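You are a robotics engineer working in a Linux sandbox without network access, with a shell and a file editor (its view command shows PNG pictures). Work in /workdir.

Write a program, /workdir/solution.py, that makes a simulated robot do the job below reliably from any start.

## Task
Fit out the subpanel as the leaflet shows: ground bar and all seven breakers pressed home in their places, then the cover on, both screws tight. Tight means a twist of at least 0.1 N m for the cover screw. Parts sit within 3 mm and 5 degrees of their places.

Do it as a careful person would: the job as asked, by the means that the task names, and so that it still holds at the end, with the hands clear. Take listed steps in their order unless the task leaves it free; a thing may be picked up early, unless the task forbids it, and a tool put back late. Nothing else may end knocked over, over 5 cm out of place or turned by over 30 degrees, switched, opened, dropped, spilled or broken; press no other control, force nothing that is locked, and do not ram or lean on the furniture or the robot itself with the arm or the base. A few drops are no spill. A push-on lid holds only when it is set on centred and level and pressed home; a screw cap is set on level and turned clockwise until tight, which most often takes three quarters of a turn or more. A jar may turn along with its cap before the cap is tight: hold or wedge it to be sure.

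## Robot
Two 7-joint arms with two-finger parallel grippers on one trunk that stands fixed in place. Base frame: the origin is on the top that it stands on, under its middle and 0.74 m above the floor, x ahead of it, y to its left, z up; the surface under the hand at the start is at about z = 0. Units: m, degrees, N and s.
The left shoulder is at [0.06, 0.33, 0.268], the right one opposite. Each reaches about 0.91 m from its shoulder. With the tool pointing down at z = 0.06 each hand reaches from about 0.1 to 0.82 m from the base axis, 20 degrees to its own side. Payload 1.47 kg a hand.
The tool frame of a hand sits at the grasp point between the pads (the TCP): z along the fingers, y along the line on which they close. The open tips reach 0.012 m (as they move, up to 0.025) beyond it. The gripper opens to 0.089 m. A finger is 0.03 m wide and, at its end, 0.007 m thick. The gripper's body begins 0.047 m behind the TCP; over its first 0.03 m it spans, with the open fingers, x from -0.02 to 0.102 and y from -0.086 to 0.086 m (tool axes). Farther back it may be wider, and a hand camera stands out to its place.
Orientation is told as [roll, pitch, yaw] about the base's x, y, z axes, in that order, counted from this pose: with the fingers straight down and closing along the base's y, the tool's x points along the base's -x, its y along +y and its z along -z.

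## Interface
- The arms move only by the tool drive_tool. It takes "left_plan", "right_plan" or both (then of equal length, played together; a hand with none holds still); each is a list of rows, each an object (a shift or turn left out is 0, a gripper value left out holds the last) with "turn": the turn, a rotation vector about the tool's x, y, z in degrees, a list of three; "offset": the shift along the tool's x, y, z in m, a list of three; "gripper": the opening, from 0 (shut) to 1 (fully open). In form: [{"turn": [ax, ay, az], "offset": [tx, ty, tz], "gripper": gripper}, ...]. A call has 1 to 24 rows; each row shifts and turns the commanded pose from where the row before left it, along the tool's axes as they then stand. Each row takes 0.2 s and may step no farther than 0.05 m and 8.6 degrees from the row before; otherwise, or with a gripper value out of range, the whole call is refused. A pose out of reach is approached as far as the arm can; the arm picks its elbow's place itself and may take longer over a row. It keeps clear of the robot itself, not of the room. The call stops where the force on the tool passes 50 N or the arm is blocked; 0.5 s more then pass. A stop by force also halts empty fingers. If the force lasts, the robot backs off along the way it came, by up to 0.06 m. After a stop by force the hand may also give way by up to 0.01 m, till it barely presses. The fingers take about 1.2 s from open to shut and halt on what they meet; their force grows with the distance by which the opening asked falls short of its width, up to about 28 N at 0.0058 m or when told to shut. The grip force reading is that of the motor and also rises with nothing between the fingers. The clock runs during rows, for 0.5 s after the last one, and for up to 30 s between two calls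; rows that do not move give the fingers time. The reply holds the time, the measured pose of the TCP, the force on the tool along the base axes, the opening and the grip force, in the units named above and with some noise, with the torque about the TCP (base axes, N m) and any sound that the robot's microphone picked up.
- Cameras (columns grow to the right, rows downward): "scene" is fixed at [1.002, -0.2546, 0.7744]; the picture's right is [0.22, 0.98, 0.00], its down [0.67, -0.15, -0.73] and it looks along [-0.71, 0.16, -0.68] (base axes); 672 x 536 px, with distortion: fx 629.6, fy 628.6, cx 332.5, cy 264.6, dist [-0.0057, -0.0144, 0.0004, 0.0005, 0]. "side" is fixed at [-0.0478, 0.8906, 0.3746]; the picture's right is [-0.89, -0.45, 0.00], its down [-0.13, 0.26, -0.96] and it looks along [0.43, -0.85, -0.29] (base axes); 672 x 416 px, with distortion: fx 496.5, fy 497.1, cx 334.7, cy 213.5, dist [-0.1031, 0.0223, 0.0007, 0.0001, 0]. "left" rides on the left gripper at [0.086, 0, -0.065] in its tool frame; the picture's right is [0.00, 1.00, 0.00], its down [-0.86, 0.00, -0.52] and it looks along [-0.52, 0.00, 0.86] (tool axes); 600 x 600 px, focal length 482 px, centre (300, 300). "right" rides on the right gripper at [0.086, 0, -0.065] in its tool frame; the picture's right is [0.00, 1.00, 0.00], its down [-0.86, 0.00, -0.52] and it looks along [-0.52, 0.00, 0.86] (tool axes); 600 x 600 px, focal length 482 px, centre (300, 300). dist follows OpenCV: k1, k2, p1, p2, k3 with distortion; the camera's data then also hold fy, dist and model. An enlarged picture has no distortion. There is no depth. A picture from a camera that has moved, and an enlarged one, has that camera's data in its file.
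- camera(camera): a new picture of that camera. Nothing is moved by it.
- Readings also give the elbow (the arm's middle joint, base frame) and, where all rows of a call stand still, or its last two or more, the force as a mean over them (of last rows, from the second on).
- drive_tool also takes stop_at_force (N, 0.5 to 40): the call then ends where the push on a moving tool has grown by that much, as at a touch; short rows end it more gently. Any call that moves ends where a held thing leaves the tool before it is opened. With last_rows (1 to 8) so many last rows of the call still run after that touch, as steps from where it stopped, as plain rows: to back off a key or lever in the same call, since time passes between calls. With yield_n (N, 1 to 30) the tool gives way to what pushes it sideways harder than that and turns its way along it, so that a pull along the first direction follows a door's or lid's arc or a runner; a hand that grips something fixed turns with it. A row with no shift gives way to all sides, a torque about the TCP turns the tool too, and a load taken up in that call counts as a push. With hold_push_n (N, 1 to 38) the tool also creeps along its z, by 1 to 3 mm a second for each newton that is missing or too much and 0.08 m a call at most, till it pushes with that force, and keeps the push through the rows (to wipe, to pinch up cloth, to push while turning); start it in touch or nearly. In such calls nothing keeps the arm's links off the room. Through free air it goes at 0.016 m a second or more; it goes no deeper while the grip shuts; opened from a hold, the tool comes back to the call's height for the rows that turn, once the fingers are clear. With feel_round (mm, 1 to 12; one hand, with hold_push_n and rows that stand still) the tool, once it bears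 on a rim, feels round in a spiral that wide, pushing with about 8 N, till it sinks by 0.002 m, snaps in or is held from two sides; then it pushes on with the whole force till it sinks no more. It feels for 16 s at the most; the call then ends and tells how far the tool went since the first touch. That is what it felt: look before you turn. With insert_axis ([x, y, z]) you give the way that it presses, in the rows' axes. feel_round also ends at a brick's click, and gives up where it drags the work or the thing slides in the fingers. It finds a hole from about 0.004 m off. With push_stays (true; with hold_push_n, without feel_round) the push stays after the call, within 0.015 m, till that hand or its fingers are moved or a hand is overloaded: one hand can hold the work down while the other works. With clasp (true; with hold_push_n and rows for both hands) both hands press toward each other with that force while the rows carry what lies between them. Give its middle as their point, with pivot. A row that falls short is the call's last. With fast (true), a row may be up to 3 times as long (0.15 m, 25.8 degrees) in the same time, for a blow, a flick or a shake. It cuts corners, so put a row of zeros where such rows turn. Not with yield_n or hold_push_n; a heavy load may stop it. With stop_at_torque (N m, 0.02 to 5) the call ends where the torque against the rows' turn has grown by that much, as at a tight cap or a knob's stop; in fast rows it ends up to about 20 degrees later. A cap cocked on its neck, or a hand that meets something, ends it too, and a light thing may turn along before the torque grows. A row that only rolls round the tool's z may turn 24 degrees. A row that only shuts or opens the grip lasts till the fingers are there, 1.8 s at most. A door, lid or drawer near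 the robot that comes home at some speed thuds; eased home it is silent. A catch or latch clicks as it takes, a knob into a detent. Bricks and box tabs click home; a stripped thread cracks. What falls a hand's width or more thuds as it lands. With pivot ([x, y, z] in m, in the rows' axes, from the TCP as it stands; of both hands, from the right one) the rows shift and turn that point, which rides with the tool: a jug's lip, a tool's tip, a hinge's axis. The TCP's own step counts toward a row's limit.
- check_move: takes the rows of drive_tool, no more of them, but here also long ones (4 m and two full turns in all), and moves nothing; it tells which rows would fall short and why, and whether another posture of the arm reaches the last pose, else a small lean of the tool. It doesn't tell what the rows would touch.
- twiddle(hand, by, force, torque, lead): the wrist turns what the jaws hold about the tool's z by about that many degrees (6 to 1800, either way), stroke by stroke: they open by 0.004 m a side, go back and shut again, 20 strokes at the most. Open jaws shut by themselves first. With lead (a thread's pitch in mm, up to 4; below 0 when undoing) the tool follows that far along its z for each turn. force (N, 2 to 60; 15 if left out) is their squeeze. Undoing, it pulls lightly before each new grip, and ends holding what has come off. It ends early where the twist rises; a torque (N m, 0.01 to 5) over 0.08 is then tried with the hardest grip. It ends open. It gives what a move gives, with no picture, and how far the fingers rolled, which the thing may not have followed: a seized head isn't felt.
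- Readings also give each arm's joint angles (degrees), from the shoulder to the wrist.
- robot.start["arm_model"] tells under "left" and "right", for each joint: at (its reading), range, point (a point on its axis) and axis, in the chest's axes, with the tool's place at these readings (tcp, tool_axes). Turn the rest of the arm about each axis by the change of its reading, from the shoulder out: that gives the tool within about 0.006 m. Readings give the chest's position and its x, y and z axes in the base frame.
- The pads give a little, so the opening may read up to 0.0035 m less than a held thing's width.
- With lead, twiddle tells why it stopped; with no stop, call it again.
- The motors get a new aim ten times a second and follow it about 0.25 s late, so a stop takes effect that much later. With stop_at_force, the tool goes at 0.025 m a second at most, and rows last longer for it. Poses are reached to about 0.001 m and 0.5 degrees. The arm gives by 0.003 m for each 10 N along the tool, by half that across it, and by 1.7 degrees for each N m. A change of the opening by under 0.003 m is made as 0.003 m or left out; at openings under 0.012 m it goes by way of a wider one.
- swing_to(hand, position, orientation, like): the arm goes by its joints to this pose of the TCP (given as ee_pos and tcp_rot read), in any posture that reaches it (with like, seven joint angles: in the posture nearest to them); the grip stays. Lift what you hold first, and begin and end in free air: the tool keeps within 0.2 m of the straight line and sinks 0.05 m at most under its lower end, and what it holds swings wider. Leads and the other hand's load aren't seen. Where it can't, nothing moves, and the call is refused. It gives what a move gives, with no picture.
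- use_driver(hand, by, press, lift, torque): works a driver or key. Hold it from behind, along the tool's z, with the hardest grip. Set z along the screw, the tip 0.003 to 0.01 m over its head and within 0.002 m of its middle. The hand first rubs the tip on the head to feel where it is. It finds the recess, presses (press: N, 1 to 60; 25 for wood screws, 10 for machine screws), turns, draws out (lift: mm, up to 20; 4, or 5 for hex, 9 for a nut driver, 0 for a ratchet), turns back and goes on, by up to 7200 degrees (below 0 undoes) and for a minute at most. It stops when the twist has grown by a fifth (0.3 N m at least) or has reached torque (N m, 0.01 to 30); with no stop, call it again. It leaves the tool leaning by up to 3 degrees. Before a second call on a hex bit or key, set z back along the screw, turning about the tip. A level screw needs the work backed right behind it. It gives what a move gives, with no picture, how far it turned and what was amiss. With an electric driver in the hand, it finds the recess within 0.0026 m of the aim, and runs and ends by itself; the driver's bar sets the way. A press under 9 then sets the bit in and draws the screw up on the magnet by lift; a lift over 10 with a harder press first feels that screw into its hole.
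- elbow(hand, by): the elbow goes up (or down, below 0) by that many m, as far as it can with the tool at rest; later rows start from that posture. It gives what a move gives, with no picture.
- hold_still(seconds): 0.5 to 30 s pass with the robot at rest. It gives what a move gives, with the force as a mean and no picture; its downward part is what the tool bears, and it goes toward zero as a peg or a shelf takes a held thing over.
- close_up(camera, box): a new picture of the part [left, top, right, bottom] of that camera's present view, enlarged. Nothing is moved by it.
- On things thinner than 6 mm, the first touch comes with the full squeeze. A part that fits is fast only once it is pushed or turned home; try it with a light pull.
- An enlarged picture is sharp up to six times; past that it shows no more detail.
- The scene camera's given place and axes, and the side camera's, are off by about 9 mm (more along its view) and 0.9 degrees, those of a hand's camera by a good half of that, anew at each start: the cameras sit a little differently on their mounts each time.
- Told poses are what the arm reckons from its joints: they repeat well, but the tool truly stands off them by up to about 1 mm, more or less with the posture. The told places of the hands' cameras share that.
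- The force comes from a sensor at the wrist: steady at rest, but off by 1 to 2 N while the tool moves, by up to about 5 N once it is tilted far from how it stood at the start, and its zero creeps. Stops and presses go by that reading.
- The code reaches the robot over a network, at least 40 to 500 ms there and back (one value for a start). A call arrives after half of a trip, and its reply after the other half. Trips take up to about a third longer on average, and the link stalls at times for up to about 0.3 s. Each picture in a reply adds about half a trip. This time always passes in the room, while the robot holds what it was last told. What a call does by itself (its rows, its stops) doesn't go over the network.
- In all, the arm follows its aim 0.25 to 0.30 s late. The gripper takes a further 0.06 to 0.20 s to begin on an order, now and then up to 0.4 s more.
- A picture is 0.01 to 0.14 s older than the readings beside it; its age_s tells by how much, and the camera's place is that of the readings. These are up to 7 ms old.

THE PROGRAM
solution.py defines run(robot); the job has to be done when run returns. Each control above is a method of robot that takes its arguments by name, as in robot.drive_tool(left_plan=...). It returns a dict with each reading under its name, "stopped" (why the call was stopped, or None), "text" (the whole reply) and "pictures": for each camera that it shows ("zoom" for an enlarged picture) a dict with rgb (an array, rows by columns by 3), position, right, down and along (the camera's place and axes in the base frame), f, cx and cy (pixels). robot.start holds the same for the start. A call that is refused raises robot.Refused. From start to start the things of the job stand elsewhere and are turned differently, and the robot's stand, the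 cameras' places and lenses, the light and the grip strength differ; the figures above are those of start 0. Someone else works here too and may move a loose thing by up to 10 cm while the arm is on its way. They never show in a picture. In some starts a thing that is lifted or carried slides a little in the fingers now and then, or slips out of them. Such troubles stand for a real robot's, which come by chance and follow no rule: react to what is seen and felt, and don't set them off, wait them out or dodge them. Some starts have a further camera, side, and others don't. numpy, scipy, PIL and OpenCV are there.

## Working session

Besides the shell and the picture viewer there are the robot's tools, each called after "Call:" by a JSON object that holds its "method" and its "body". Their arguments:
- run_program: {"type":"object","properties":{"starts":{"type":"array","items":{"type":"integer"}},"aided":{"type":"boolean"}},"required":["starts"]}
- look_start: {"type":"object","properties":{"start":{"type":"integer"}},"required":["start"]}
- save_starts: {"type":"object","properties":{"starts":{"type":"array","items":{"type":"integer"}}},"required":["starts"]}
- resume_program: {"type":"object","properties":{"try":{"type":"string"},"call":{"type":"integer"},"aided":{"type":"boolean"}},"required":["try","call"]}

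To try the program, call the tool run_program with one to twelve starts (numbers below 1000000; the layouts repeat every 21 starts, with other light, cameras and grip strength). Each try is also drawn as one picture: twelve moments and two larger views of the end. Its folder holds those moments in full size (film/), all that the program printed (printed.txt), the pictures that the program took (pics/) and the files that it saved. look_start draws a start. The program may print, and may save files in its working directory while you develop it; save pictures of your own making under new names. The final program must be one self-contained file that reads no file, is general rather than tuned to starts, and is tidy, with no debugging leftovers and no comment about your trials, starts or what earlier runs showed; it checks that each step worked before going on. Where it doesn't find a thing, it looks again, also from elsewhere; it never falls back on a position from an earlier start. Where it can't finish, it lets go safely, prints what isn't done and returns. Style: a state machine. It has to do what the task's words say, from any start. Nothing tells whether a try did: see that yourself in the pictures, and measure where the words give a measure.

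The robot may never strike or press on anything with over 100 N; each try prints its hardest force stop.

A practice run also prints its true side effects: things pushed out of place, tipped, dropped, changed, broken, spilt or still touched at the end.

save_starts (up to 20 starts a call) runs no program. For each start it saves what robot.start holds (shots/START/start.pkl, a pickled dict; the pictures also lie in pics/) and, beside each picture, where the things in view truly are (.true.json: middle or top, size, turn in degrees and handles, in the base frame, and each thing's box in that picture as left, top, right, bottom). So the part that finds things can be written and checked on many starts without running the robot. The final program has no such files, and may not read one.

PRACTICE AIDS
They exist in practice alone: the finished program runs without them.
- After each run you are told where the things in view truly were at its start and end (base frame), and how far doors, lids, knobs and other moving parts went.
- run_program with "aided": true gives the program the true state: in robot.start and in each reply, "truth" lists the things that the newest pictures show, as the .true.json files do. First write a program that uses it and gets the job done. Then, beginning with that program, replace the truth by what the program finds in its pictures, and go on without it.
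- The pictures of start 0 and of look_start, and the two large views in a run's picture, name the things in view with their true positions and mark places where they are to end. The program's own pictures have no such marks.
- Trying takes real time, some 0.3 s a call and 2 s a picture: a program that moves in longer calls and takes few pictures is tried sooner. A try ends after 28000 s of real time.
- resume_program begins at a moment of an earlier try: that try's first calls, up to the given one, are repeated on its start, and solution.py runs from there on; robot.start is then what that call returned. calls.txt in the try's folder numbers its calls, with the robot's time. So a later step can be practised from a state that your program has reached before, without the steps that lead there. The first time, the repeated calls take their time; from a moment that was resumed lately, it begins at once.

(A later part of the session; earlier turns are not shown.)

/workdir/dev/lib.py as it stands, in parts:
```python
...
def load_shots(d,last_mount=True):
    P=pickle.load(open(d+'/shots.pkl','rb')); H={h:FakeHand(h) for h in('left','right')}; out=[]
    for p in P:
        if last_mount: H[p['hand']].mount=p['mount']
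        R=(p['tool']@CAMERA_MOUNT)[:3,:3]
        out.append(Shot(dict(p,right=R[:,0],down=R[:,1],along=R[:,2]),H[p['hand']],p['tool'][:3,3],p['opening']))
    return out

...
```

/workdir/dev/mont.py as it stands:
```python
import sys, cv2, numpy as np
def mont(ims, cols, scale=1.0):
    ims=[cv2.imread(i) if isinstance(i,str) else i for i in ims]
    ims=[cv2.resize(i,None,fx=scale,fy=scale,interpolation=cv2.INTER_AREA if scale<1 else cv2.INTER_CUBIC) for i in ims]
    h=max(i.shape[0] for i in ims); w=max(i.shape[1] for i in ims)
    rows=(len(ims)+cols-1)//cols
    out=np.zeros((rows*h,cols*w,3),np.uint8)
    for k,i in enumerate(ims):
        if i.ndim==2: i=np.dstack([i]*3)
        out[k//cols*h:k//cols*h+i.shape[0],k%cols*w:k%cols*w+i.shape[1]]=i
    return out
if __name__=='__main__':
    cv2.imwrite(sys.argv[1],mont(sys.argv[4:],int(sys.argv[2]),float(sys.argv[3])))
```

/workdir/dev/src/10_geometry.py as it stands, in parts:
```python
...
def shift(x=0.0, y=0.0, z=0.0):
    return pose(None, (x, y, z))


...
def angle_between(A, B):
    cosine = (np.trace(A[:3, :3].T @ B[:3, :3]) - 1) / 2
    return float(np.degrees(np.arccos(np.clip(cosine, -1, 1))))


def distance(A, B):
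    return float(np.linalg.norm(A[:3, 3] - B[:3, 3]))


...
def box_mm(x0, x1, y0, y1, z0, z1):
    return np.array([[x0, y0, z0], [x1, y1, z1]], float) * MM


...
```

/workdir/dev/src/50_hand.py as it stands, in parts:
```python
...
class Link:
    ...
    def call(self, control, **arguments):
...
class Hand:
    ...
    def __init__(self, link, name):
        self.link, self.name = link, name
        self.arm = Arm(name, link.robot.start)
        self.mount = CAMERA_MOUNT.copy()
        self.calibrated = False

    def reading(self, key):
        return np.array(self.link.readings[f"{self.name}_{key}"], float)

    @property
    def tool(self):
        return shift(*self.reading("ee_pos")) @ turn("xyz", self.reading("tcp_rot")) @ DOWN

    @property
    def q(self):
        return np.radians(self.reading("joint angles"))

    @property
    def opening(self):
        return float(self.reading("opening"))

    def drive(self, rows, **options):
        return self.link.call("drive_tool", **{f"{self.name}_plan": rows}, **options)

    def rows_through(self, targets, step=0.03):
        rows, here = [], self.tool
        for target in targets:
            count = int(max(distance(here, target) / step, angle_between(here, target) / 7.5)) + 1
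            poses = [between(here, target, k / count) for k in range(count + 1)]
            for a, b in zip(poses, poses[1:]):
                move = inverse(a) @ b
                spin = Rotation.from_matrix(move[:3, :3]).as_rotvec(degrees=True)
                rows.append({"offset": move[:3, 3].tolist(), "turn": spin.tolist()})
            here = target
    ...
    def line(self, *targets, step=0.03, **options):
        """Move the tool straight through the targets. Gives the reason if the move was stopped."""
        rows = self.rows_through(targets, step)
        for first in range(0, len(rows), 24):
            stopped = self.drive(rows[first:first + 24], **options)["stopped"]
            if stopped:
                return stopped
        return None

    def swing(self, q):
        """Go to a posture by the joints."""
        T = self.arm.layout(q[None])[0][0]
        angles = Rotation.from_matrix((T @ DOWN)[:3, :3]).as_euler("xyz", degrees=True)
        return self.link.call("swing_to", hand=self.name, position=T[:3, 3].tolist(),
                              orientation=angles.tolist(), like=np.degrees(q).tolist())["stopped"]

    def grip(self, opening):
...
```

```bash
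cd /workdir; cat dev/lib.py; cat solution.py
```

```text
"""dev loader: execs the source parts into one namespace"""
import glob,os,sys,pickle
sys.path.insert(0,'/workdir/dev')
for _f in sorted(glob.glob('/workdir/dev/src/*.py')):
    exec(compile(open(_f).read(),_f,'exec'))
from mont import mont
np.set_printoptions(suppress=True,linewidth=200,precision=2)
class FakeHand:
    def __init__(s,name): s.name=name; s.mount=CAMERA_MOUNT.copy()
def overlay(shot,items,scale=1.5,gamma=0.8,crop=None):
    im=cv2.resize((255*(shot.rgb[:,:,::-1]/255.)**gamma).astype(np.uint8),None,fx=scale,fy=scale,interpolation=cv2.INTER_CUBIC)
    for k,(shape,T) in enumerate(items):
        X=apply(T,shape.marks_from(apply(inverse(T),shot.camera[:3,3]))[:,:3]); ok=shot.sees(X,Solids([(T,shape.boxes)]),0)
        for u in shot.project(X[ok]): cv2.circle(im,tuple((u*scale*16-8).astype(int).tolist()),18,[(255,0,255),(255,255,0),(0,0,255)][k%3],-1,cv2.LINE_AA,4)
    return im
def wire(im,shot,T,boxes,scale=1.5,col=(0,255,0)):
    for b in boxes:
        u=shot.project(apply(T,corners_of(b)))*scale
        for i,j in itertools.combinations(range(8),2):
            if i^j in(1,2,4): cv2.line(im,tuple(u[i].astype(int).tolist()),tuple(u[j].astype(int).tolist()),col,1,cv2.LINE_AA)
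    return im
def pstr(T): return f"{T[:3,3]*1000} rpy{Rotation.from_matrix(T[:3,:3]).as_euler('xyz',degrees=True)}"
def view_pose(target,dist,yaw,tilt=0):
    C=shift(*target)@turn('z',yaw)@turn('y',31.05-tilt)@DOWN@pose(CAMERA_MOUNT[:3,:3])@shift(z=-dist)
    return C@inverse(CAMERA_MOUNT)
def best_q(h,T):
    out=[]
    for sw in(0,.5,-.5,1,-1,1.5,-1.5):
        q,ok=h.arm.solve(T[None],h.arm.seeds(T[None],sw))
        if ok[0]: out.append((h.arm.strain(q)[0]+0.02*np.abs(q[0]-h.q).sum(),q[0]))
    c,q=min(out,key=lambda a:a[0],default=(np.inf,None)); return q if np.isfinite(c) else None
def go(h,T):
    q=best_q(h,T)
    if q is None: print('NO POSTURE',pstr(T)); return False
    try: s=h.swing(q)
    except Setback as e: print(e); return False
    if s or np.abs(h.q-q).max()>0.3: print(h.name,'go',s,'dq',np.degrees(h.q-q),'q',np.degrees(h.q).round(0))
    return True
def brief(h,r,tag=''):
    extra=[l for l in r['text'].split('\n') if not l.startswith(('left_','right_','chest','time_s','left joints','right joints'))]
    print(tag,'t',r.get('time_s'),pstr(h.tool@DOWN),'F',h.reading('wrist_force'),'M',h.reading('torque'),'open',h.opening,h.reading('gripper_force'),extra)
SHOTS=[]
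_look=Hand.look
def _l(self,*a,**k):
    s=_look(self,*a,**k); SHOTS.append(dict(rgb=s.rgb,f=s.focal,cx=s.centre[0],cy=s.centre[1],tool=s.tool,opening=s.opening,hand=self.name,mount=self.mount.copy(),t=self.link.readings['time_s'])); return s
Hand.look=_l
def save_shots(): pickle.dump(SHOTS,open('shots.pkl','wb'))
def load_shots(d,last_mount=True):
    P=pickle.load(open(d+'/shots.pkl','rb')); H={h:FakeHand(h) for h in('left','right')}; out=[]
    for p in P:
        if last_mount: H[p['hand']].mount=p['mount']
        R=(p['tool']@CAMERA_MOUNT)[:3,:3]
        out.append(Shot(dict(p,right=R[:,0],down=R[:,1],along=R[:,2]),H[p['hand']],p['tool'][:3,3],p['opening']))
    return out

def calib_views(h,P,az):
    shots=[]
    for tg,d,yaw,tilt in [((0,0,0),.40,180,0),((0,-.07,0),.36,200,-10),((-.015,.06,0),.34,180,25),((0,0,0),.36,90,-5),((0,0,0),.34,-100,35)]:
        if go(h,view_pose(apply(P,tg),d,yaw+az,tilt)): shots.append(h.look())
    P,sh=calibrate(h,P,shots); print(pstr(P),sh,pstr(inverse(CAMERA_MOUNT)@h.mount)); return P
def best_fit(shape,cands,shots,**k):
    T,sh=max((fit(shape,T,shots,**k) for T in cands),key=lambda a:a[1]); print('fit',pstr(T),round(sh,2)); return T
def first_go(h,Ts):
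    c=[(h.arm.strain(q[None])[0],i) for i,q in enumerate(best_q(h,T) for T in Ts) if q is not None]
    i=min(c)[1]; go(h,Ts[i]); return i
import sys; sys.path.insert(0,'/workdir/dev')
from lib import *
def run(robot):
    try: main(robot)
    finally: save_shots()
def main(robot):
    link=Link(robot); L=Hand(link,'left'); R=Hand(link,'right')
    go(L,shift(.3,.5,.3)@turn('z',180)@DOWN)
    PR=calib_views(R,shift(.345,-.06,0),0)
    go(R,shift(.3,-.45,.3)@turn('z',180)@DOWN)
    P=calib_views(L,shift(.345,-.06,0),0)
    # motion errors
    T0=shift(.35,.2,.2)@turn('z',180)@DOWN; go(L,T0); C=T0.copy(); print('swing',pstr(inverse(C)@L.tool))
    for o in ([0,0,.03],[0,0,0],[.03,0,0],[0,0,0],[.001,0,0],[.001,0,0],[0,.03,0],[0,.0005,0],[0,.0005,0],[0,0,-.03],[0,0,0],[0,0,0]):
        L.drive([{'offset':o}]); C=C@shift(*o); a=pstr(inverse(C)@L.tool); L.rest(); print(o,a,'|',pstr(inverse(C)@L.tool))
    bar=SHAPES['bar']; blue=SHAPES['blue']
    go(L,view_pose((.342,.167,0),.25,180)); s=L.look()
    RB=best_fit(blue,[blue.resting(u,.342,.167,11+a) for u in('+y','-y') for a in(0,90,180,270)],[s])
    go(L,view_pose((.205,.322,0),.22,180)); s=L.look()
    B=best_fit(bar,[bar.resting('+x',.205,.322,-29+a) for a in(0,90)],[s])
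    side=heading(B[:3,2]); go(L,view_pose((.205,.322,0),.2,side if abs(side)>90 else side+180,35)); s=L.look((.205,.322,0),.14)
    def dark(T):
        pts=apply(T,[(0,.04,0),(0,-.04,0)]); return sample(s.soft,s.project(pts)[None]).mean()
    B2=B@shift(z=.016)@turn('x',180); print('dark',dark(B),dark(B2))
    vis=[T for T in(B,B2) if apply(inverse(T),s.camera[:3,3])[2]<0][0]
    ref=sample(s.soft,s.project(apply(vis,[(0,.02,0),(0,-.02,0)]))[None]).mean(); print('ref',ref,dark(vis))
    B=vis if dark(vis)<0.75*ref else (B2 if vis is B else B)
    if B[2,0]<0: B=B@turn('z',180)
    print('bar',pstr(B))
    # grasp across H from above, near an end
    opts=[]
    for e in(1,-1):
        for f in(1,-1):
            G=pose(np.array([np.cross((0,0,f),(-1,0,0)),(0,0,f),(-1,0,0)]).T,(-.006+.0015+tip_reach(.016),e*(.055+.0155-.02),.008))
            for a in range(4):
                top=apply(RB,(0,0,.0225)); top[2]=.025; yaw=heading(RB[:3,0])+90*a
                U=shift(*top)@turn('z',yaw)@shift(0,e*((.037 if a%2 else .0375)+.026-.055),0)
                U=U@shift(x=-.006)@turn('y',-22)@shift(x=.006)
                q1,q2=best_q(L,raised(B@G,.06)),best_q(L,raised(U@G,.05))
                if q1 is None or q2 is None: continue
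                obst=Solids([(P,[box_mm(-82,82,-135,135,0,58)]),(RB,blue.boxes),(shift(.469,.221,0),[box_mm(-45,45,-45,45,0,55)]),(shift(.377,.319,0),[box_mm(-45,45,-45,45,0,25)]),(np.eye(4),[box_mm(0,700,-500,500,-50,0),box_mm(-10,130,260,400,0,300),box_mm(490,700,-260,170,0,260)])])
                gap=obst.gap_to_boxes((U@G)[None],hand_boxes(.028)).min()
                opts.append((np.abs(q1-q2).sum()*.1+L.arm.strain(np.array([q1,q2])).sum()+100*max(0,.003-gap)*10,gap,G,U))
    c,gap,G,U=min(opts,key=lambda o:o[0]); print('opt',c,gap,pstr(U))
    go(L,raised(B@G,.06)); L.grip(.032); L.line(B@G); brief(L,L.grip(0),'grip'); L.line(raised(B@G,.08)); brief(L,L.rest(),'lifted'); L.look()
    L.line(raised(B@G,.15)); go(L,raised(U@G,.10)); L.line(raised(U@G,.02)); L.look()
    print(L.line(raised(U@G,-.001),step=.002,stop_at_force=2)); brief(L,link.readings,'down')
    brief(L,L.grip(.028),'open'); L.look()
    back=-L.tool[:3,2]*(1,1,0); L.line(shift(*(.03*back))@L.tool,shift(*(.03*back))@raised(L.tool,.08)); L.look()
    U=shift(*apply(U,(-.006,0,0)))@turn('z',heading(U[:3,1])-90)@shift(x=.006)
    Gs=[shift(z=.003+tip_reach(.012))@turn('z',a)@DOWN for a in(90,-90)]
    i=first_go(L,[raised(U@G,.07) for G in Gs]); s=L.look(); U=best_fit(bar,[U],[s]); 
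    L.grip(.028); L.line(U@Gs[i]); brief(L,L.grip(0),'grip'); L.line(raised(L.tool,.1))
    seat=P@shift(-.062,0,.030); G=Gs[i]
    seats=[seat,seat@turn('z',180)]; seat=seats[first_go(L,[raised(S@G,.05) for S in seats])]
    s=L.look(); Bh,sh=fit(bar,s.tool@inverse(G),[s],spread(2,2,1,1,1,1)); G2=inverse(Bh)@s.tool; print('inhand',pstr(G2@inverse(G)),sh)
    L.line(raised(seat@G2,.012),step=.01); print('err',pstr(inverse(raised(seat@G2,.012))@L.tool)); L.look()
    for k in range(8):
        r=L.drive([{'offset':[0,0,.002]}]+[{}]*2); brief(L,r,f'h={(inverse(seat)@L.tool@inverse(G2))[2,3]*1000:.1f}')
        if r['stopped'] or abs(L.reading('wrist_force')[2])>6: break
    r=L.drive([{}]*10,hold_push_n=35); brief(L,r,f'push h={(inverse(seat)@L.tool@inverse(G2))[2,3]*1000:.1f}')
    L.line(raised(L.tool,.001)); brief(L,L.grip(.02),'open'); L.line(raised(L.tool,.08)); s=L.look(); Bh,sh=fit(bar,seat,[s],spread(3,3,3,1,1,3),others=[(P,SHAPES['panel'].boxes)]); print('seated',pstr(inverse(seat)@Bh),sh)
    go(L,shift(.3,.5,.3)@turn('z',180)@DOWN)
    cover=SHAPES['cover']; go(R,view_pose((.436,-.387,0),.38,180)); s=R.look()
    C=best_fit(cover,[cover.resting('+z',.436,-.387,90*a) for a in range(4)],[s])
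    Gs=[shift(.045,0,.004+tip_reach(.013))@turn('z',a)@DOWN for a in(90,-90)]; seat=PR@shift(z=.058)
    G=min(Gs,key=lambda G:sum(9 if q is None else R.arm.strain(q[None])[0] for q in(best_q(R,C@G),best_q(R,seat@G))))
    go(R,raised(C@G,.07)); R.grip(.03); s=R.look(); C=best_fit(cover,[C],[s]); R.line(C@G); brief(R,R.grip(0),'grip'); R.line(raised(C@G,.1),step=.015); brief(R,R.rest(),'lifted')
    s=R.look(); Ch,sh=fit(cover,s.tool@inverse(G),[s],spread(3,3,3,4,4,2)); print('inhand',pstr(inverse(Ch)@s.tool@inverse(G)),sh)
    go(R,raised(seat@G,.05)); s=R.look(); Ch,sh=fit(cover,s.tool@inverse(G),[s],spread(3,3,3,4,4,2)); G2=inverse(Ch)@s.tool; print('inhand',pstr(G2@inverse(G)),sh)
    R.line(raised(seat@G2,.01)); R.look(); print(R.line(raised(seat@G2,-.002),step=.002,stop_at_force=8)); brief(R,R.rest(),f'down {pstr(inverse(seat)@R.tool@inverse(G2))}')
    R.grip(.03); R.line(raised(R.tool,.08)); go(R,view_pose((.345,-.06,0),.42,180)); s=R.look(); Ch,sh=fit(cover,seat,[s]); print('cover',pstr(inverse(seat)@Ch),sh)
    go(R,shift(.3,-.45,.3)@turn('z',180)@DOWN)
    pickle.dump(dict(P=P,PR=PR,L=L.mount,R=R.mount,start=robot.start),open('/workdir/dev/state14.pkl','wb'))
```

```bash
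cd /workdir; ls shots/14/pics runs; python3 -c "
import json
for n in (14,3,12,1):
    d=json.load(open(f'shots/{n}/pics/000_scene.true.json'))
    print(n)
    for t in (d if isinstance(d,list) else d['things']): print('  ',t)
" | cut -c1-220 | head -70
```

```text
runs:
003_start0
004_start0
005_start0
006_start0
007_start14

shots/14/pics:
000_left.json
000_left.png
000_left.true.json
000_right.json
000_right.png
000_right.true.json
000_scene.json
000_scene.png
000_scene.true.json
000_side.json
000_side.png
000_side.true.json
14
   {'name': 'steel cover', 'centre': [0.436, -0.387, 0.011], 'size': [0.278, 0.172, 0.022], 'yaw': 0.0, 'tilt': 0, 'foot_top_z': [0.0, 0.022], 'box': [130, 124, 279, 218]}
   {'name': 'red double breaker', 'centre': [0.469, 0.221, 0.027], 'size': [0.053, 0.074, 0.07], 'yaw': 12.0, 'tilt': 90, 'foot_top_z': [0.0, 0.053], 'box': [330, 382, 378, 434]}
   {'name': 'yellow breaker', 'centre': [0.1, -0.106, 0.013], 'size': [0.025, 0.074, 0.07], 'yaw': -41.0, 'tilt': 90, 'foot_top_z': [0.0, 0.025], 'box': [383, 181, 391, 205]}
   {'name': 'yellow breaker', 'centre': [0.033, 0.16, 0.013], 'size': [0.025, 0.074, 0.07], 'yaw': -160.0, 'tilt': 90, 'foot_top_z': [0.0, 0.025], 'box': [482, 253, 525, 283]}
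   {'name': 'blue breaker', 'centre': [0.108, 0.052, 0.013], 'size': [0.025, 0.074, 0.07], 'yaw': 128.0, 'tilt': 90, 'foot_top_z': [0.0, 0.025], 'box': [444, 226, 466, 262]}
   {'name': 'green breaker', 'centre': [0.377, 0.319, 0.013], 'size': [0.025, 0.074, 0.07], 'yaw': -77.0, 'tilt': 90, 'foot_top_z': [0.0, 0.025], 'box': [393, 401, 440, 451]}
   {'name': 'yellow breaker', 'centre': [0.578, 0.242, 0.013], 'size': [0.025, 0.074, 0.07], 'yaw': -87.0, 'tilt': 90, 'foot_top_z': [0.0, 0.025], 'box': [279, 425, 324, 478]}
   {'name': 'blue breaker', 'centre': [0.342, 0.167, 0.013], 'size': [0.025, 0.074, 0.07], 'yaw': 11.0, 'tilt': 90, 'foot_top_z': [0.0, 0.025], 'box': [369, 329, 415, 374]}
   {'name': 'ground bar', 'centre': [0.205, 0.322, 0.006], 'size': [0.11, 0.012, 0.016], 'yaw': -29.0, 'tilt': 90, 'foot_top_z': [0.0, 0.012], 'box': [464, 367, 525, 381]}
   {'name': 'cover screw', 'centre': [0.279, 0.282, 0.004], 'size': [0.011, 0.011, 0.024], 'yaw': -164.0, 'tilt': 81, 'foot_top_z': [-0.004, 0.012], 'box': [446, 372, 455, 385]}
   {'name': 'cover screw', 'centre': [0.233, 0.216, 0.004], 'size': [0.011, 0.011, 0.024], 'yaw': -173.0, 'tilt': 81, 'foot_top_z': [-0.004, 0.012], 'box': [444, 333, 452, 345]}
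   {'name': 'subpanel leaflet', 'centre': [0.592, -0.051, 0.133], 'size': [0.42, 0.193, 0.265], 'yaw': -96.0, 'tilt': 0, 'foot_top_z': [0.0, 0.265], 'box': [121, 184, 310, 447]}
   {'name': 'subpanel screwdriver', 'centre': [0.215, -0.147, 0.015], 'size': [0.204, 0.034, 0.031], 'yaw': -84.0, 'tilt': 0, 'foot_top_z': [0.0, 0.031], 'handles': [[0.209, -0.091, 0.015]], 'box': [319, 175, 377, 237]}
   {'name': 'screw block', 'centre': [0.208, 0.068, 0.007], 'size': [0.09, 0.032, 0.014], 'yaw': -90.0, 'tilt': 0, 'foot_top_z': [0.0, 0.014], 'box': [394, 265, 428, 294]}
3
   {'name': 'steel cover', 'centre': [0.304, -0.36, 0.011], 'size': [0.278, 0.172, 0.022], 'yaw': 173.0, 'tilt': 0, 'foot_top_z': [0.0, 0.022], 'box': [410, 141, 577, 260]}
   {'name': 'red double breaker', 'centre': [0.467, 0.086, 0.027], 'size': [0.053, 0.074, 0.07], 'yaw': 51.0, 'tilt': 90, 'foot_top_z': [0.0, 0.053], 'box': [235, 250, 288, 305]}
   {'name': 'yellow breaker', 'centre': [0.238, 0.171, 0.013], 'size': [0.025, 0.074, 0.07], 'yaw': 6.0, 'tilt': 90, 'foot_top_z': [0.0, 0.025], 'box': [293, 370, 349, 426]}
   {'name': 'yellow breaker', 'centre': [0.465, 0.163, 0.013], 'size': [0.025, 0.074, 0.07], 'yaw': -168.0, 'tilt': 90, 'foot_top_z': [0.0, 0.025], 'box': [214, 278, 265, 325]}
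   {'name': 'blue breaker', 'centre': [0.116, 0.006, 0.013], 'size': [0.025, 0.074, 0.07], 'yaw': 98.0, 'tilt': 90, 'foot_top_z': [0.0, 0.025], 'box': [433, 349, 484, 404]}
   {'name': 'green breaker', 'centre': [0.483, -0.019, 0.013], 'size': [0.025, 0.074, 0.07], 'yaw': -90.0, 'tilt': 90, 'foot_top_z': [0.0, 0.025], 'box': [276, 216, 323, 258]}
   {'name': 'yellow breaker', 'centre': [0.225, 0.302, 0.013], 'size': [0.025, 0.074, 0.07], 'yaw': -178.0, 'tilt': 90, 'foot_top_z': [0.0, 0.025], 'box': [248, 421, 297, 482]}
   {'name': 'blue breaker', 'centre': [0.333, 0.343, 0.013], 'size': [0.025, 0.074, 0.07], 'yaw': -38.0, 'tilt': 90, 'foot_top_z': [0.0, 0.025], 'box': [172, 402, 226, 456]}
   {'name': 'ground bar', 'centre': [0.503, 0.28, 0.006], 'size': [0.11, 0.012, 0.016], 'yaw': 115.0, 'tilt': 90, 'foot_top_z': [0.0, 0.012], 'box': [146, 308, 186, 367]}
   {'name': 'cover screw', 'centre': [0.021, 0.077, 0.004], 'size': [0.011, 0.011, 0.024], 'yaw': 174.0, 'tilt': 81, 'foot_top_z': [-0.004, 0.012], 'box': [473, 436, 482, 453]}
   {'name': 'cover screw', 'centre': [0.39, 0.209, 0.004], 'size': [0.011, 0.011, 0.024], 'yaw': 33.0, 'tilt': 81, 'foot_top_z': [-0.004, 0.012], 'box': [241, 345, 248, 359]}
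   {'name': 'subpanel leaflet', 'centre': [0.624, -0.06, 0.133], 'size': [0.42, 0.193, 0.265], 'yaw': -90.0, 'tilt': 0, 'foot_top_z': [0.0, 0.265], 'box': [162, 40, 376, 284]}
   {'name': 'subpanel screwdriver', 'centre': [0.215, -0.102, 0.015], 'size': [0.204, 0.034, 0.031], 'yaw': -96.0, 'tilt': 0, 'foot_top_z': [0.0, 0.031], 'handles': [[0.221, -0.046, 0.015]], 'box': [400, 267, 488, 332]}
   {'name': 'screw block', 'centre': [0.208, 0.068, 0.007], 'size': [0.09, 0.032, 0.014], 'yaw': -90.0, 'tilt': 0, 'foot_top_z': [0.0, 0.014], 'box': [359, 337, 411, 389]}
12
   {'name': 'steel cover', 'centre': [0.268, -0.355, 0.011], 'size': [0.278, 0.172, 0.022], 'yaw': 178.0, 'tilt': 0, 'foot_top_z': [0.0, 0.022], 'box': [115, 168, 261, 270]}
   {'name': 'red double breaker', 'centre': [0.464, 0.146, 0.027], 'size': [0.053, 0.074, 0.07], 'yaw': 125.0, 'tilt': 90, 'foot_top_z': [0.0, 0.053], 'box': [361, 328, 412, 382]}
   {'name': 'yellow breaker', 'centre': [0.34, 0.335, 0.013], 'size': [0.025, 0.074, 0.07], 'yaw': 165.0, 'tilt': 90, 'foot_top_z': [0.0, 0.025], 'box': [489, 314, 543, 363]}
   {'name': 'yellow breaker', 'centre': [0.612, 0.241, 0.013], 'size': [0.025, 0.074, 0.07], 'yaw': 56.0, 'tilt': 90, 'foot_top_z': [0.0, 0.025], 'box': [391, 430, 451, 497]}
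   {'name': 'blue breaker', 'centre': [0.305, 0.196, 0.013], 'size': [0.025, 0.074, 0.07], 'yaw': -178.0, 'tilt': 90, 'foot_top_z': [0.0, 0.025], 'box': [417, 278, 466, 323]}
   {'name': 'green breaker', 'centre': [0.091, 0.153, 0.013], 'size': [0.025, 0.074, 0.07], 'yaw': 172.0, 'tilt': 90, 'foot_top_z': [0.0, 0.025], 'box': [427, 202, 471, 239]}
   {'name': 'yellow breaker', 'centre': [0.199, 0.288, 0.013], 'size': [0.025, 0.074, 0.07], 'yaw': -177.0, 'tilt': 90, 'foot_top_z': [0.0, 0.025], 'box': [484, 254, 530, 297]}
   {'name': 'blue breaker', 'centre': [0.549, 0.365, 0.013], 'size': [0.025, 0.074, 0.07], 'yaw': -15.0, 'tilt': 90, 'foot_top_z': [0.0, 0.025], 'box': [487, 435, 552, 501]}
   {'name': 'ground bar', 'centre': [0.462, 0.29, 0.008], 'size': [0.11, 0.012, 0.016], 'yaw': -95.0, 'tilt': 0, 'foot_top_z': [0.0, 0.016], 'box': [440, 374, 512, 416]}
   {'name': 'cover screw', 'centre': [0.487, 0.044, 0.004], 'size': [0.011, 0.011, 0.024], 'yaw': -177.0, 'tilt': 81, 'foot_top_z': [-0.004, 0.012], 'box': [315, 351, 329, 358]}
   {'name': 'cover screw', 'centre': [0.349, 0.133, 0.004], 'size': [0.011, 0.011, 0.024], 'yaw': 113.0, 'tilt': 81, 'foot_top_z': [-0.004, 0.012], 'box': [395, 307, 405, 318]}
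   {'name': 'subpanel leaflet', 'centre': [0.624, -0.06, 0.133], 'size': [0.42, 0.193, 0.265], 'yaw': -90.0, 'tilt': 0, 'foot_top_z': [0.0, 0.265], 'box': [26, 264, 374, 516]}
   {'name': 'charger plug', 'centre': [0.935, 0.037, 0.209], 'size': [0.028, 0.051, 0.03], 'yaw': 0.0, 'tilt': 0, 'foot_top_z': [0.194, 0.224]}
   {'name': 'screw block', 'centre': [0.208, 0.068, 0.007], 'size': [0.09, 0.032, 0.014], 'yaw': -90.0, 'tilt': 0, 'foot_top_z': [0.0, 0.014], 'box': [369, 235, 418, 264]}
1
   {'name': 'steel cover', 'centre': [0.327, -0.083, 0.011], 'size': [0.278, 0.172, 0.022], 'yaw': -168.0, 'tilt': 0, 'foot_top_z': [0.0, 0.022], 'box': [77, 313, 211, 478]}
   {'name': 'red double breaker', 'centre': [0.472, 0.193, 0.027], 'size': [0.053, 0.074, 0.07], 'yaw': 97.0, 'tilt': 90, 'foot_top_z': [0.0, 0.053], 'box': [277, 387, 324, 437]}
   {'name': 'yellow breaker', 'centre': [0.126, 0.643, 0.013], 'size': [0.025, 0.074, 0.07], 'yaw': -57.0, 'tilt': 90, 'foot_top_z': [0.0, 0.025], 'box': [440, 208, 478, 243]}
   {'name': 'yellow breaker', 'centre': [0.401, 0.602, 0.013], 'size': [0.025, 0.074, 0.07], 'yaw': 124.0, 'tilt': 90, 'foot_top_z': [0.0, 0.025], 'box': [465, 305, 510, 346]}
   {'name': 'blue breaker', 'centre': [0.373, 0.462, 0.013], 'size': [0.025, 0.074, 0.07], 'yaw': -82.0, 'tilt': 90, 'foot_top_z': [0.0, 0.025], 'box': [401, 318, 447, 358]}
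   {'name': 'green breaker', 'centre': [0.47, 0.35, 0.013], 'size': [0.025, 0.074, 0.07], 'yaw': -154.0, 'tilt': 90, 'foot_top_z': [0.0, 0.025], 'box': [357, 374, 402, 423]}
   {'name': 'yellow breaker', 'centre': [0.602, 0.555, 0.013], 'size': [0.025, 0.074, 0.07], 'yaw': 141.0, 'tilt': 90, 'foot_top_z': [0.0, 0.025], 'box': [494, 402, 538, 454]}
   {'name': 'blue breaker', 'centre': [0.277, 0.533, 0.013], 'size': [0.025, 0.074, 0.07], 'yaw': -73.0, 'tilt': 90, 'foot_top_z': [0.0, 0.025], 'box': [418, 272, 461, 309]}
   {'name': 'ground bar', 'centre': [0.473, 0.524, 0.008], 'size': [0.11, 0.012, 0.016], 'yaw': -78.0, 'tilt': 0, 'foot_top_z': [0.0, 0.016], 'box': [444, 356, 496, 389]}
   {'name': 'cover screw', 'centre': [0.288, 0.419, 0.004], 'size': [0.011, 0.011, 0.024], 'yaw': -39.0, 'tilt': 81, 'foot_top_z': [-0.003, 0.011], 'box': [383, 301, 391, 312]}
   {'name': 'cover screw', 'centre': [0.304, 0.057, 0.004], 'size': [0.011, 0.011, 0.024], 'yaw': 167.0, 'tilt': 81, 'foot_top_z': [-0.004, 0.012], 'box': [208, 355, 219, 363]}
   {'name': 'subpanel screwdriver', 'centre': [0.206, 0.143, 0.015], 'size': [0.204, 0.034, 0.031], 'yaw': -60.0, 'tilt': 0, 'foot_top_z': [0.0, 0.031], 'handles': [[0.178, 0.192, 0.015]], 'box': [207, 269, 285, 337]}
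   {'name': 'subpanel leaflet', 'centre': [0.624, 0.24, 0.133], 'size': [0.42, 0.193, 0.265], 'yaw': -90.0, 'tilt': 0, 'foot_top_z': [0.0, 0.265], 'box': [208, 410, 527, 538]}
   {'name': 'red handwheel', 'centre': [0.38, -0.237, 0.01], 'size': [0.036, 0.036, 0.02], 'yaw': -90.0, 'tilt': 0, 'foot_top_z': [0.0, 0.02], 'box': [42, 425, 66, 448]}
   {'name': 'blue handwheel', 'centre': [0.45, -0.237, 0.01], 'size': [0.036, 0.036, 0.02], 'yaw': -90.0, 'tilt': 0, 'foot_top_z': [0.0, 0.02], 'box': [42, 463, 67, 487]}
   {'name': 'blue handwheel', 'centre': [0.31, -0.237, 0.01], 'size': [0.036, 0.036, 0.02], 'yaw': -90.0, 'tilt': 0, 'foot_top_z': [0.0, 0.02], 'box': [42, 389, 65, 410]}
```

View /workdir/start0/pics/000_scene.png

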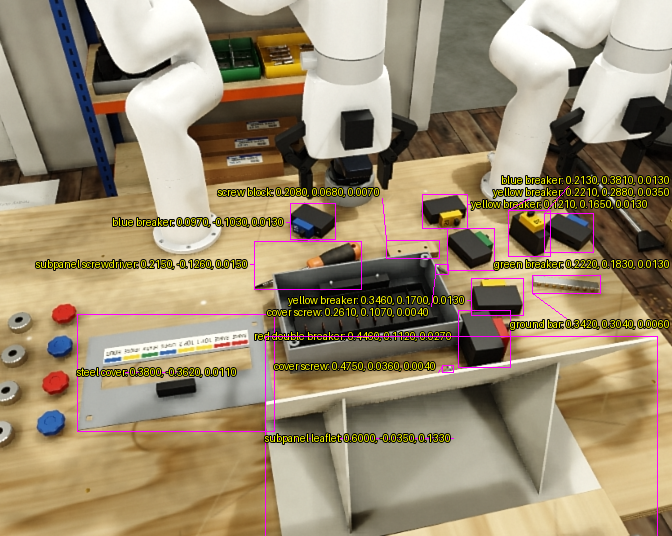

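```bash
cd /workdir
python3 - <<'E'
import re
p='dev/src/50_hand.py'; s=open(p).read()
s=s.replace("""        self.calibrated = False

""","""        self.calibrated = False
        self.aim = None

""",1)
s=s.replace("""    def drive(self, rows, **options):
        return self.link.call("drive_tool", **{f"{self.name}_plan": rows}, **options)

    def rows_through(self, targets, step=0.03):
        rows, here = [], self.tool
""","""    @property
    def commanded(self):
        \"\"\"The pose from which the next rows count: the last aim, as long as the tool is near it.\"\"\"
        tool = self.tool
        if self.aim is None or distance(self.aim, tool) > 3 * MM or angle_between(self.aim, tool) > 1.5:
            return tool
        return self.aim

    def drive(self, rows, **options):
        reply = self.link.call("drive_tool", **{f"{self.name}_plan": rows}, **options)
        if reply["stopped"] or "hold_push_n" in options or "yield_n" in options:
            self.aim = None
        return reply

    def rows_through(self, targets, step=0.03):
        rows, here = [], self.commanded
""",1)
s=s.replace("""                return stopped
        return None
""","""                return stopped
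        self.aim = targets[-1]
        return None
""",1)
s=s.replace("""        return self.link.call("swing_to", hand=self.name, position=T[:3, 3].tolist(),
                              orientation=angles.tolist(), like=np.degrees(q).tolist())["stopped"]
""","""        stopped = self.link.call("swing_to", hand=self.name, position=T[:3, 3].tolist(),
                                 orientation=angles.tolist(), like=np.degrees(q).tolist())["stopped"]
        self.aim = None if stopped else T
        return stopped
""",1)
open(p,'w').write(s)
p='solution.py'; s=open(p).read()
a=s.index("    # motion errors"); b=s.index("    bar=SHAPES")
s=s[:a]+s[b:]
s=s.replace("(.342,.167,0)","(.465,.163,0)").replace(".342,.167,11+a",".465,.163,-168+a").replace("blue=SHAPES['blue']","blue=SHAPES['yellow']")
s=s.replace("(.205,.322,0)","(.503,.28,0)").replace(".205,.322,-29+a",".503,.28,115+a")
s=s.replace("(shift(.469,.221,0),[box_mm(-45,45,-45,45,0,55)]),(shift(.377,.319,0),[box_mm(-45,45,-45,45,0,25)])","(shift(.467,.086,0),[box_mm(-42,42,-42,42,0,55)]),(shift(.333,.343,0),[box_mm(-45,45,-45,45,0,25)])").replace("box_mm(490,700,-260,170,0,260)","box_mm(540,700,-270,150,0,260)")
s=s.replace("(.436,-.387,0)","(.304,-.36,0)").replace(".436,-.387,90*a",".304,-.36,173+90*a").replace("state14","state3")
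open(p,'w').write(s)
E
cat runs/007_start14/printed.txt | head -40
```

```text
[345.3  -60.19  -0.04] rpy[-0.01 -0.05 -0.04] 0.9855548260013132 [-4.97 -3.15  1.63] rpy[-0.01  0.39 -0.54]
[344.23 -59.69  -0.09] rpy[ 0.   -0.02 -0.07] 0.983520105471325 [2.21 4.98 1.43] rpy[ 0.16 -0.44  0.05]
swing [-0.1 -0.3  0.2] rpy[-0.1  0.2 -0.2]
[0, 0, 0.03] [-0.1 -0.4  0.3] rpy[ 0.   0.2 -0.2] | [-0.2 -0.4  0.1] rpy[ 0.   0.2 -0.2]
[0, 0, 0] [-0.2 -0.3  0.1] rpy[ 0.   0.2 -0.2] | [-0.2 -0.3  0.1] rpy[ 0.   0.2 -0.2]
[0.03, 0, 0] [ 0.4 -0.4  0.5] rpy[ 0.   0.1 -0.2] | [ 0.2 -0.3  0.3] rpy[ 0.   0.2 -0.2]
[0, 0, 0] [ 0.2 -0.3  0.3] rpy[ 0.   0.2 -0.2] | [ 0.2 -0.3  0.3] rpy[ 0.   0.2 -0.2]
[0.001, 0, 0] [-0.1  0.3  0.3] rpy[ 0.   0.2 -0.2] | [-0.1  0.3  0.2] rpy[ 0.   0.2 -0.2]
[0.001, 0, 0] [0.4 0.1 0.4] rpy[ 0.   0.2 -0.2] | [0.3 0.1 0.4] rpy[ 0.   0.2 -0.2]
[0, 0.03, 0] [-0.5  0.2 -0.2] rpy[ 0.   0.2 -0.3] | [-0.7 -0.1  0. ] rpy[ 0.   0.2 -0.2]
[0, 0.0005, 0] [0.3 0.1 0. ] rpy[ 0.   0.2 -0.2] | [0.2 0.1 0.1] rpy[ 0.   0.2 -0.2]
[0, 0.0005, 0] [ 0.2 -0.4  0.1] rpy[ 0.   0.2 -0.2] | [ 0.2 -0.4  0. ] rpy[ 0.   0.2 -0.2]
[0, 0, -0.03] [-0.9  0.1  0. ] rpy[-0.1  0.3 -0.2] | [-0.7  0.2  0.2] rpy[ 0.   0.2 -0.2]
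[0, 0, 0] [-0.7  0.2  0.1] rpy[ 0.   0.2 -0.2] | [-0.7  0.2  0.1] rpy[ 0.   0.2 -0.2]
[0, 0, 0] [-0.7  0.2  0.1] rpy[ 0.   0.2 -0.2] | [-0.7  0.2  0.1] rpy[ 0.   0.2 -0.2]
fit [338.05 201.48  12.3 ] rpy[ -90.      0.   -175.83] 0.9
NO POSTURE [164.85 322.   119.95] rpy[180.   -31.05  -0.  ]
solution.py:20: UserWarning: Gimbal lock detected. Setting third angle to zero since it is not possible to uniquely determine all angles.
  B=best_fit(bar,[bar.resting('+x',.205,.322,-29+a) for a in(0,90)],[s])
fit [212.   318.12   6.  ] rpy[-29. -90.   0.] 0.0
NO POSTURE [226.38 310.15 104.91] rpy[180.     3.95 -29.  ]
dark 8.614305 4.0764637
ref 4.0214024 8.614305
solution.py:4: UserWarning: Gimbal lock detected. Setting third angle to zero since it is not possible to uniquely determine all angles.
  try: main(robot)
bar [198.   325.88   6.  ] rpy[151. -90.   0.]
Traceback (most recent call last):
  File "solution.py", line 4, in run
    try: main(robot)
         ~~~~^^^^^^^
  File "solution.py", line 44, in main
    c,gap,G,U=min(opts,key=lambda o:o[0]); print('opt',c,gap,pstr(U))
              ~~~^^^^^^^^^^^^^^^^^^^^^^^^
ValueError: min() iterable argument is empty
```

Call:
{"method": "run_program", "body": {"starts": [3]}}

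```text
start 3: the program ran to its end; ended at 128 s after 89 calls; force stops 0; side effects: none; picture: runs/008_start3/film.png
truly, at the start (base frame, m): steel cover middle [0.304, -0.36, 0.011], turned 173.0 degrees; red double breaker middle [0.467, 0.086, 0.027], turned 51.0 degrees; yellow breaker middle [0.238, 0.171, 0.013], turned 6.0 degrees; yellow breaker middle [0.465, 0.163, 0.013], turned -168.0 degrees; blue breaker middle [0.116, 0.006, 0.013], turned 98.0 degrees; green breaker middle [0.483, -0.019, 0.013], turned -90.0 degrees; yellow breaker middle [0.225, 0.302, 0.013], turned -178.0 degrees; blue breaker middle [0.333, 0.343, 0.013], turned -38.0 degrees; ground bar middle [0.503, 0.28, 0.006], turned 115.0 degrees; cover screw middle [0.021, 0.077, 0.004], turned 174.0 degrees; cover screw middle [0.39, 0.209, 0.004], turned 33.0 degrees; subpanel leaflet middle [0.624, -0.06, 0.133], turned -90.0 degrees; subpanel screwdriver middle [0.215, -0.102, 0.015], turned -96.0 degrees; screw block middle [0.208, 0.068, 0.007], turned -90.0 degrees
truly, at the end (base frame, m): steel cover middle [0.345, -0.058, 0.069], turned -90.0 degrees; red double breaker middle [0.467, 0.086, 0.027], turned 51.0 degrees; yellow breaker middle [0.238, 0.171, 0.013], turned 6.0 degrees; yellow breaker middle [0.468, 0.163, 0.013], turned -172.0 degrees; blue breaker middle [0.116, 0.006, 0.013], turned 98.0 degrees; green breaker middle [0.483, -0.019, 0.013], turned -90.0 degrees; yellow breaker middle [0.225, 0.302, 0.013], turned -178.0 degrees; blue breaker middle [0.333, 0.343, 0.013], turned -38.0 degrees; ground bar middle [0.534, 0.193, 0.006], turned -98.0 degrees; cover screw middle [0.021, 0.077, 0.004], turned 174.0 degrees;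 cover screw middle [0.39, 0.209, 0.004], turned 33.0 degrees; blue handwheel middle [0.31, -0.537, 0.01], turned -90.0 degrees; red handwheel middle [0.24, -0.537, 0.01], turned -90.0 degrees; red handwheel middle [0.38, -0.537, 0.01], turned -90.0 degrees; bonnet nut middle [0.31, -0.607, 0.008], turned -90.0 degrees; blue handwheel middle [0.45, -0.537, 0.01], turned -90.0 degrees
 open 0.0276 0.1 ['stops so far: 2']
fit [463.98 159.46  25.  ] rpy[-0.   -0.    0.26] 0.15
grip t 73.8 [463.5 159.8  52.5] rpy[ 0.2  0.  90.1] F [-0.3  0.2  0.3] M [-0.04 -0.04  0.01] open 0.0 22.3 ['stops so far: 2']
inhand [-1.18  0.03 -0.47] rpy[ 0.21 -0.01  0.2 ] 0.6428571428571429
err [ 0.    0.04 -0.16] rpy[-0.22  0.19 -0.  ]
h=10.1 t 81.5 [282.3 -59.7  66.5] rpy[ 0.2  0.  90.1] F [-0.1  0.   0. ] M [ 0.01 -0.02  0.  ] open 0.0 21.9 ['stops so far: 2']
h=8.2 t 82.7 [282.3 -60.   64.6] rpy[ 0.2  0.  90.1] F [0.1 0.1 0.3] M [-0.02  0.02  0.01] open 0.0 22.8 ['stops so far: 2']
h=6.6 t 83.9 [282.4 -60.2  63. ] rpy[ 0.2  0.  90.1] F [0.  0.2 0.1] M [-0.03  0.    0.  ] open 0.0 22.2 ['stops so far: 2']
h=4.4 t 85.1 [282.3 -60.1  60.8] rpy[ 0.2  0.  90.1] F [0.1 0.  0.1] M [0.   0.02 0.  ] open 0.0 22.6 ['stops so far: 2']
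h=2.4 t 86.4 [282.4 -59.8  58.8] rpy[ 0.2  0.  90.1] F [0.2 0.1 0.3] M [-0.01  0.04  0.  ] open 0.0 22.5 ['stops so far: 2']
h=0.2 t 87.6 [282.3 -60.   56.6] rpy[ 0.2  0.  90.1] F [0.  0.  0.3] M [ 0.    0.   -0.01] open 0.0 22.5 ['stops so far: 2']
h=-1.6 t 88.8 [282.6 -60.   54.8] rpy[ 0.2  0.  90.1] F [-0.1 -0.1  0.4] M [ 0.01 -0.01  0.  ] open 0.0 23.4 ['stops so far: 2']
h=-3.1 t 90.8 [282.2 -60.   53.3] rpy[ 0.1  0.  90.1] F [ 1.  -1.1  2.4] M [ 0.03 -0.01 -0.02] open 0.0 22.2 ['stops so far: 2']
push h=-3.2 t 93.5 [282.  -59.9  53.2] rpy[-0.1 -0.1 90.1] F [-8.2 14.5 35.4] M [ 0.16  0.18 -0.01] open 0.0 22.6 ['stops so far: 2']
open t 96.7 [287.8 -58.1  54.5] rpy[-0.3  0.1 90.5] F [10.9 -1.3 -0.1] M [ 0.    0.   -0.02] open 0.0184 0.1 ['stops so far: 2']
seated [-0.98 -3.67 12.16] rpy[-1.08 -0.04 -0.18] 0.7
swing_to was refused: it found no way there; nothing moved
fit [ 303.65 -359.08   -0.  ] rpy[  0.    -0.   -96.65] 0.86
fit [ 303.72 -359.79   -0.  ] rpy[ -0.     0.   -96.64] 0.79
grip t 108.2 [ 298.1 -403.8   29.3] rpy[  0.    0.  173.2] F [-0.3  0.8  0.3] M [-0.21 -0.19  0.05] open 0.0139 27.6 ['stops so far: 2']
lifted t 111.4 [ 298.4 -404.2  129.1] rpy[  0.2   0.  173.2] F [ 0.   0.2 -3.7] M [-0.19  0.03 -0.02] open 0.0139 27.6 ['stops so far: 2']
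inhand [-0.37  0.26  0.58] rpy[-0.75 -0.06 -0.46] 0.6818181818181818
inhand [-0.1   0.27  1.87] rpy[-0.14  1.27 -0.04] 0.6666666666666666
None
down [ 0.46  0.08 -0.65] rpy[ 0.1  -0.38 -0.18] t 119.4 [390.7 -59.9  87.3] rpy[ -0.9   0.  -90.2] F [0.  0.4 0.4] M [ 0.09 -0.24  0.03] open 0.0139 27.9 ['stops so far: 2']
cover [0.6  1.82 0.01] rpy[ 0.    0.   -0.28] 0.6581818181818182
```

```bash
cd /workdir; head -22 runs/008_start3/printed.txt | cut -c1-250; python3 - <<'E'
import sys; sys.path.insert(0,'dev')
from lib import *
S=load_shots('runs/008_start3'); print(len(S))
ims=[cv2.resize(s.rgb[:,:,::-1],(400,400),interpolation=cv2.INTER_AREA) for s in S[10:]]
while len(ims)%4: ims.append(np.zeros_like(ims[0]))
cv2.imwrite('v/a.png',np.vstack([np.hstack(ims[i:i+4]) for i in range(0,len(ims),4)]))
E
```

```text
[344.89 -60.05  -0.25] rpy[0.04 0.01 0.02] 0.9744262295081967 [-3.13 -3.73 -8.46] rpy[-0.84 -0.07  0.47]
[345.33 -59.85  -1.1 ] rpy[ 0.08 -0.   -0.1 ] 0.9788499669530734 [ 1.53 -0.12 12.46] rpy[ 0.15  0.26 -0.06]
fit [469.4  128.61  12.3 ] rpy[-90.     0.     5.61] 0.95
fit [496.4  277.55   6.  ] rpy[ 95.19 -90.   109.34] 0.99
dark 9.804909 9.079694
ref 11.276193 9.079694
bar [496.4  277.55   6.  ] rpy[ 95.19 -90.   109.34]
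opt 5.072292282525787 -0.0012358312790986536 [465.94 159.42  27.25] rpy[ -0.   -22.     5.61]
grip t 53.0 [524.2 234.9  26. ] rpy[  0.   -0.1 114.6] F [0.3 0.  0.2] M [0.02 0.05 0.  ] open 0.0161 28.0 []
lifted t 55.4 [524.4 234.6 106.5] rpy[  0.   -0.1 114.6] F [-0.1 -0.1 -0.5] M [-0.01 -0.03  0.  ] open 0.0161 28.0 []
left go stopped (left hand): the arm was blocked (hand on something outside); the commanded pose is now the measured one dq [ 14.13 -11.88  -5.72  12.22 -17.96 -17.15 -21.86] q [ 22.  47.  -6.  69.  -2. 114.  84.]
stopped in row 5 (left hand): the force on the tool changed by as much as was asked; the commanded pose now lies on the row's line, as far along as the tool got
down t 63.4 [497.6 210.6 124.3] rpy[ -53.2   -0.3 -105.6] F [-0.2 -0.1 -0.2] M [ 0.02 -0.04 -0.02] open 0.0161 28.0 ['the left wrist leant on something, up to 8 N', 'stops so far: 2', "stopped in row 5 (left hand): the force on the tool changed by as
open t 64.4 [496.3 210.4 125.4] rpy[ -53.1   -0.3 -105.6] F [-0.4  0.2  0.2] M [-0.03 -0.04  0.02] open 0.0276 0.1 ['stops so far: 2']
fit [463.98 159.46  25.  ] rpy[-0.   -0.    0.26] 0.15
grip t 73.8 [463.5 159.8  52.5] rpy[ 0.2  0.  90.1] F [-0.3  0.2  0.3] M [-0.04 -0.04  0.01] open 0.0 22.3 ['stops so far: 2']
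inhand [-1.18  0.03 -0.47] rpy[ 0.21 -0.01  0.2 ] 0.6428571428571429
err [ 0.    0.04 -0.16] rpy[-0.22  0.19 -0.  ]
h=10.1 t 81.5 [282.3 -59.7  66.5] rpy[ 0.2  0.  90.1] F [-0.1  0.   0. ] M [ 0.01 -0.02  0.  ] open 0.0 21.9 ['stops so far: 2']
h=8.2 t 82.7 [282.3 -60.   64.6] rpy[ 0.2  0.  90.1] F [0.1 0.1 0.3] M [-0.02  0.02  0.01] open 0.0 22.8 ['stops so far: 2']
h=6.6 t 83.9 [282.4 -60.2  63. ] rpy[ 0.2  0.  90.1] F [0.  0.2 0.1] M [-0.03  0.    0.  ] open 0.0 22.2 ['stops so far: 2']
h=4.4 t 85.1 [282.3 -60.1  60.8] rpy[ 0.2  0.  90.1] F [0.1 0.  0.1] M [0.   0.02 0.  ] open 0.0 22.6 ['stops so far: 2']
27
```

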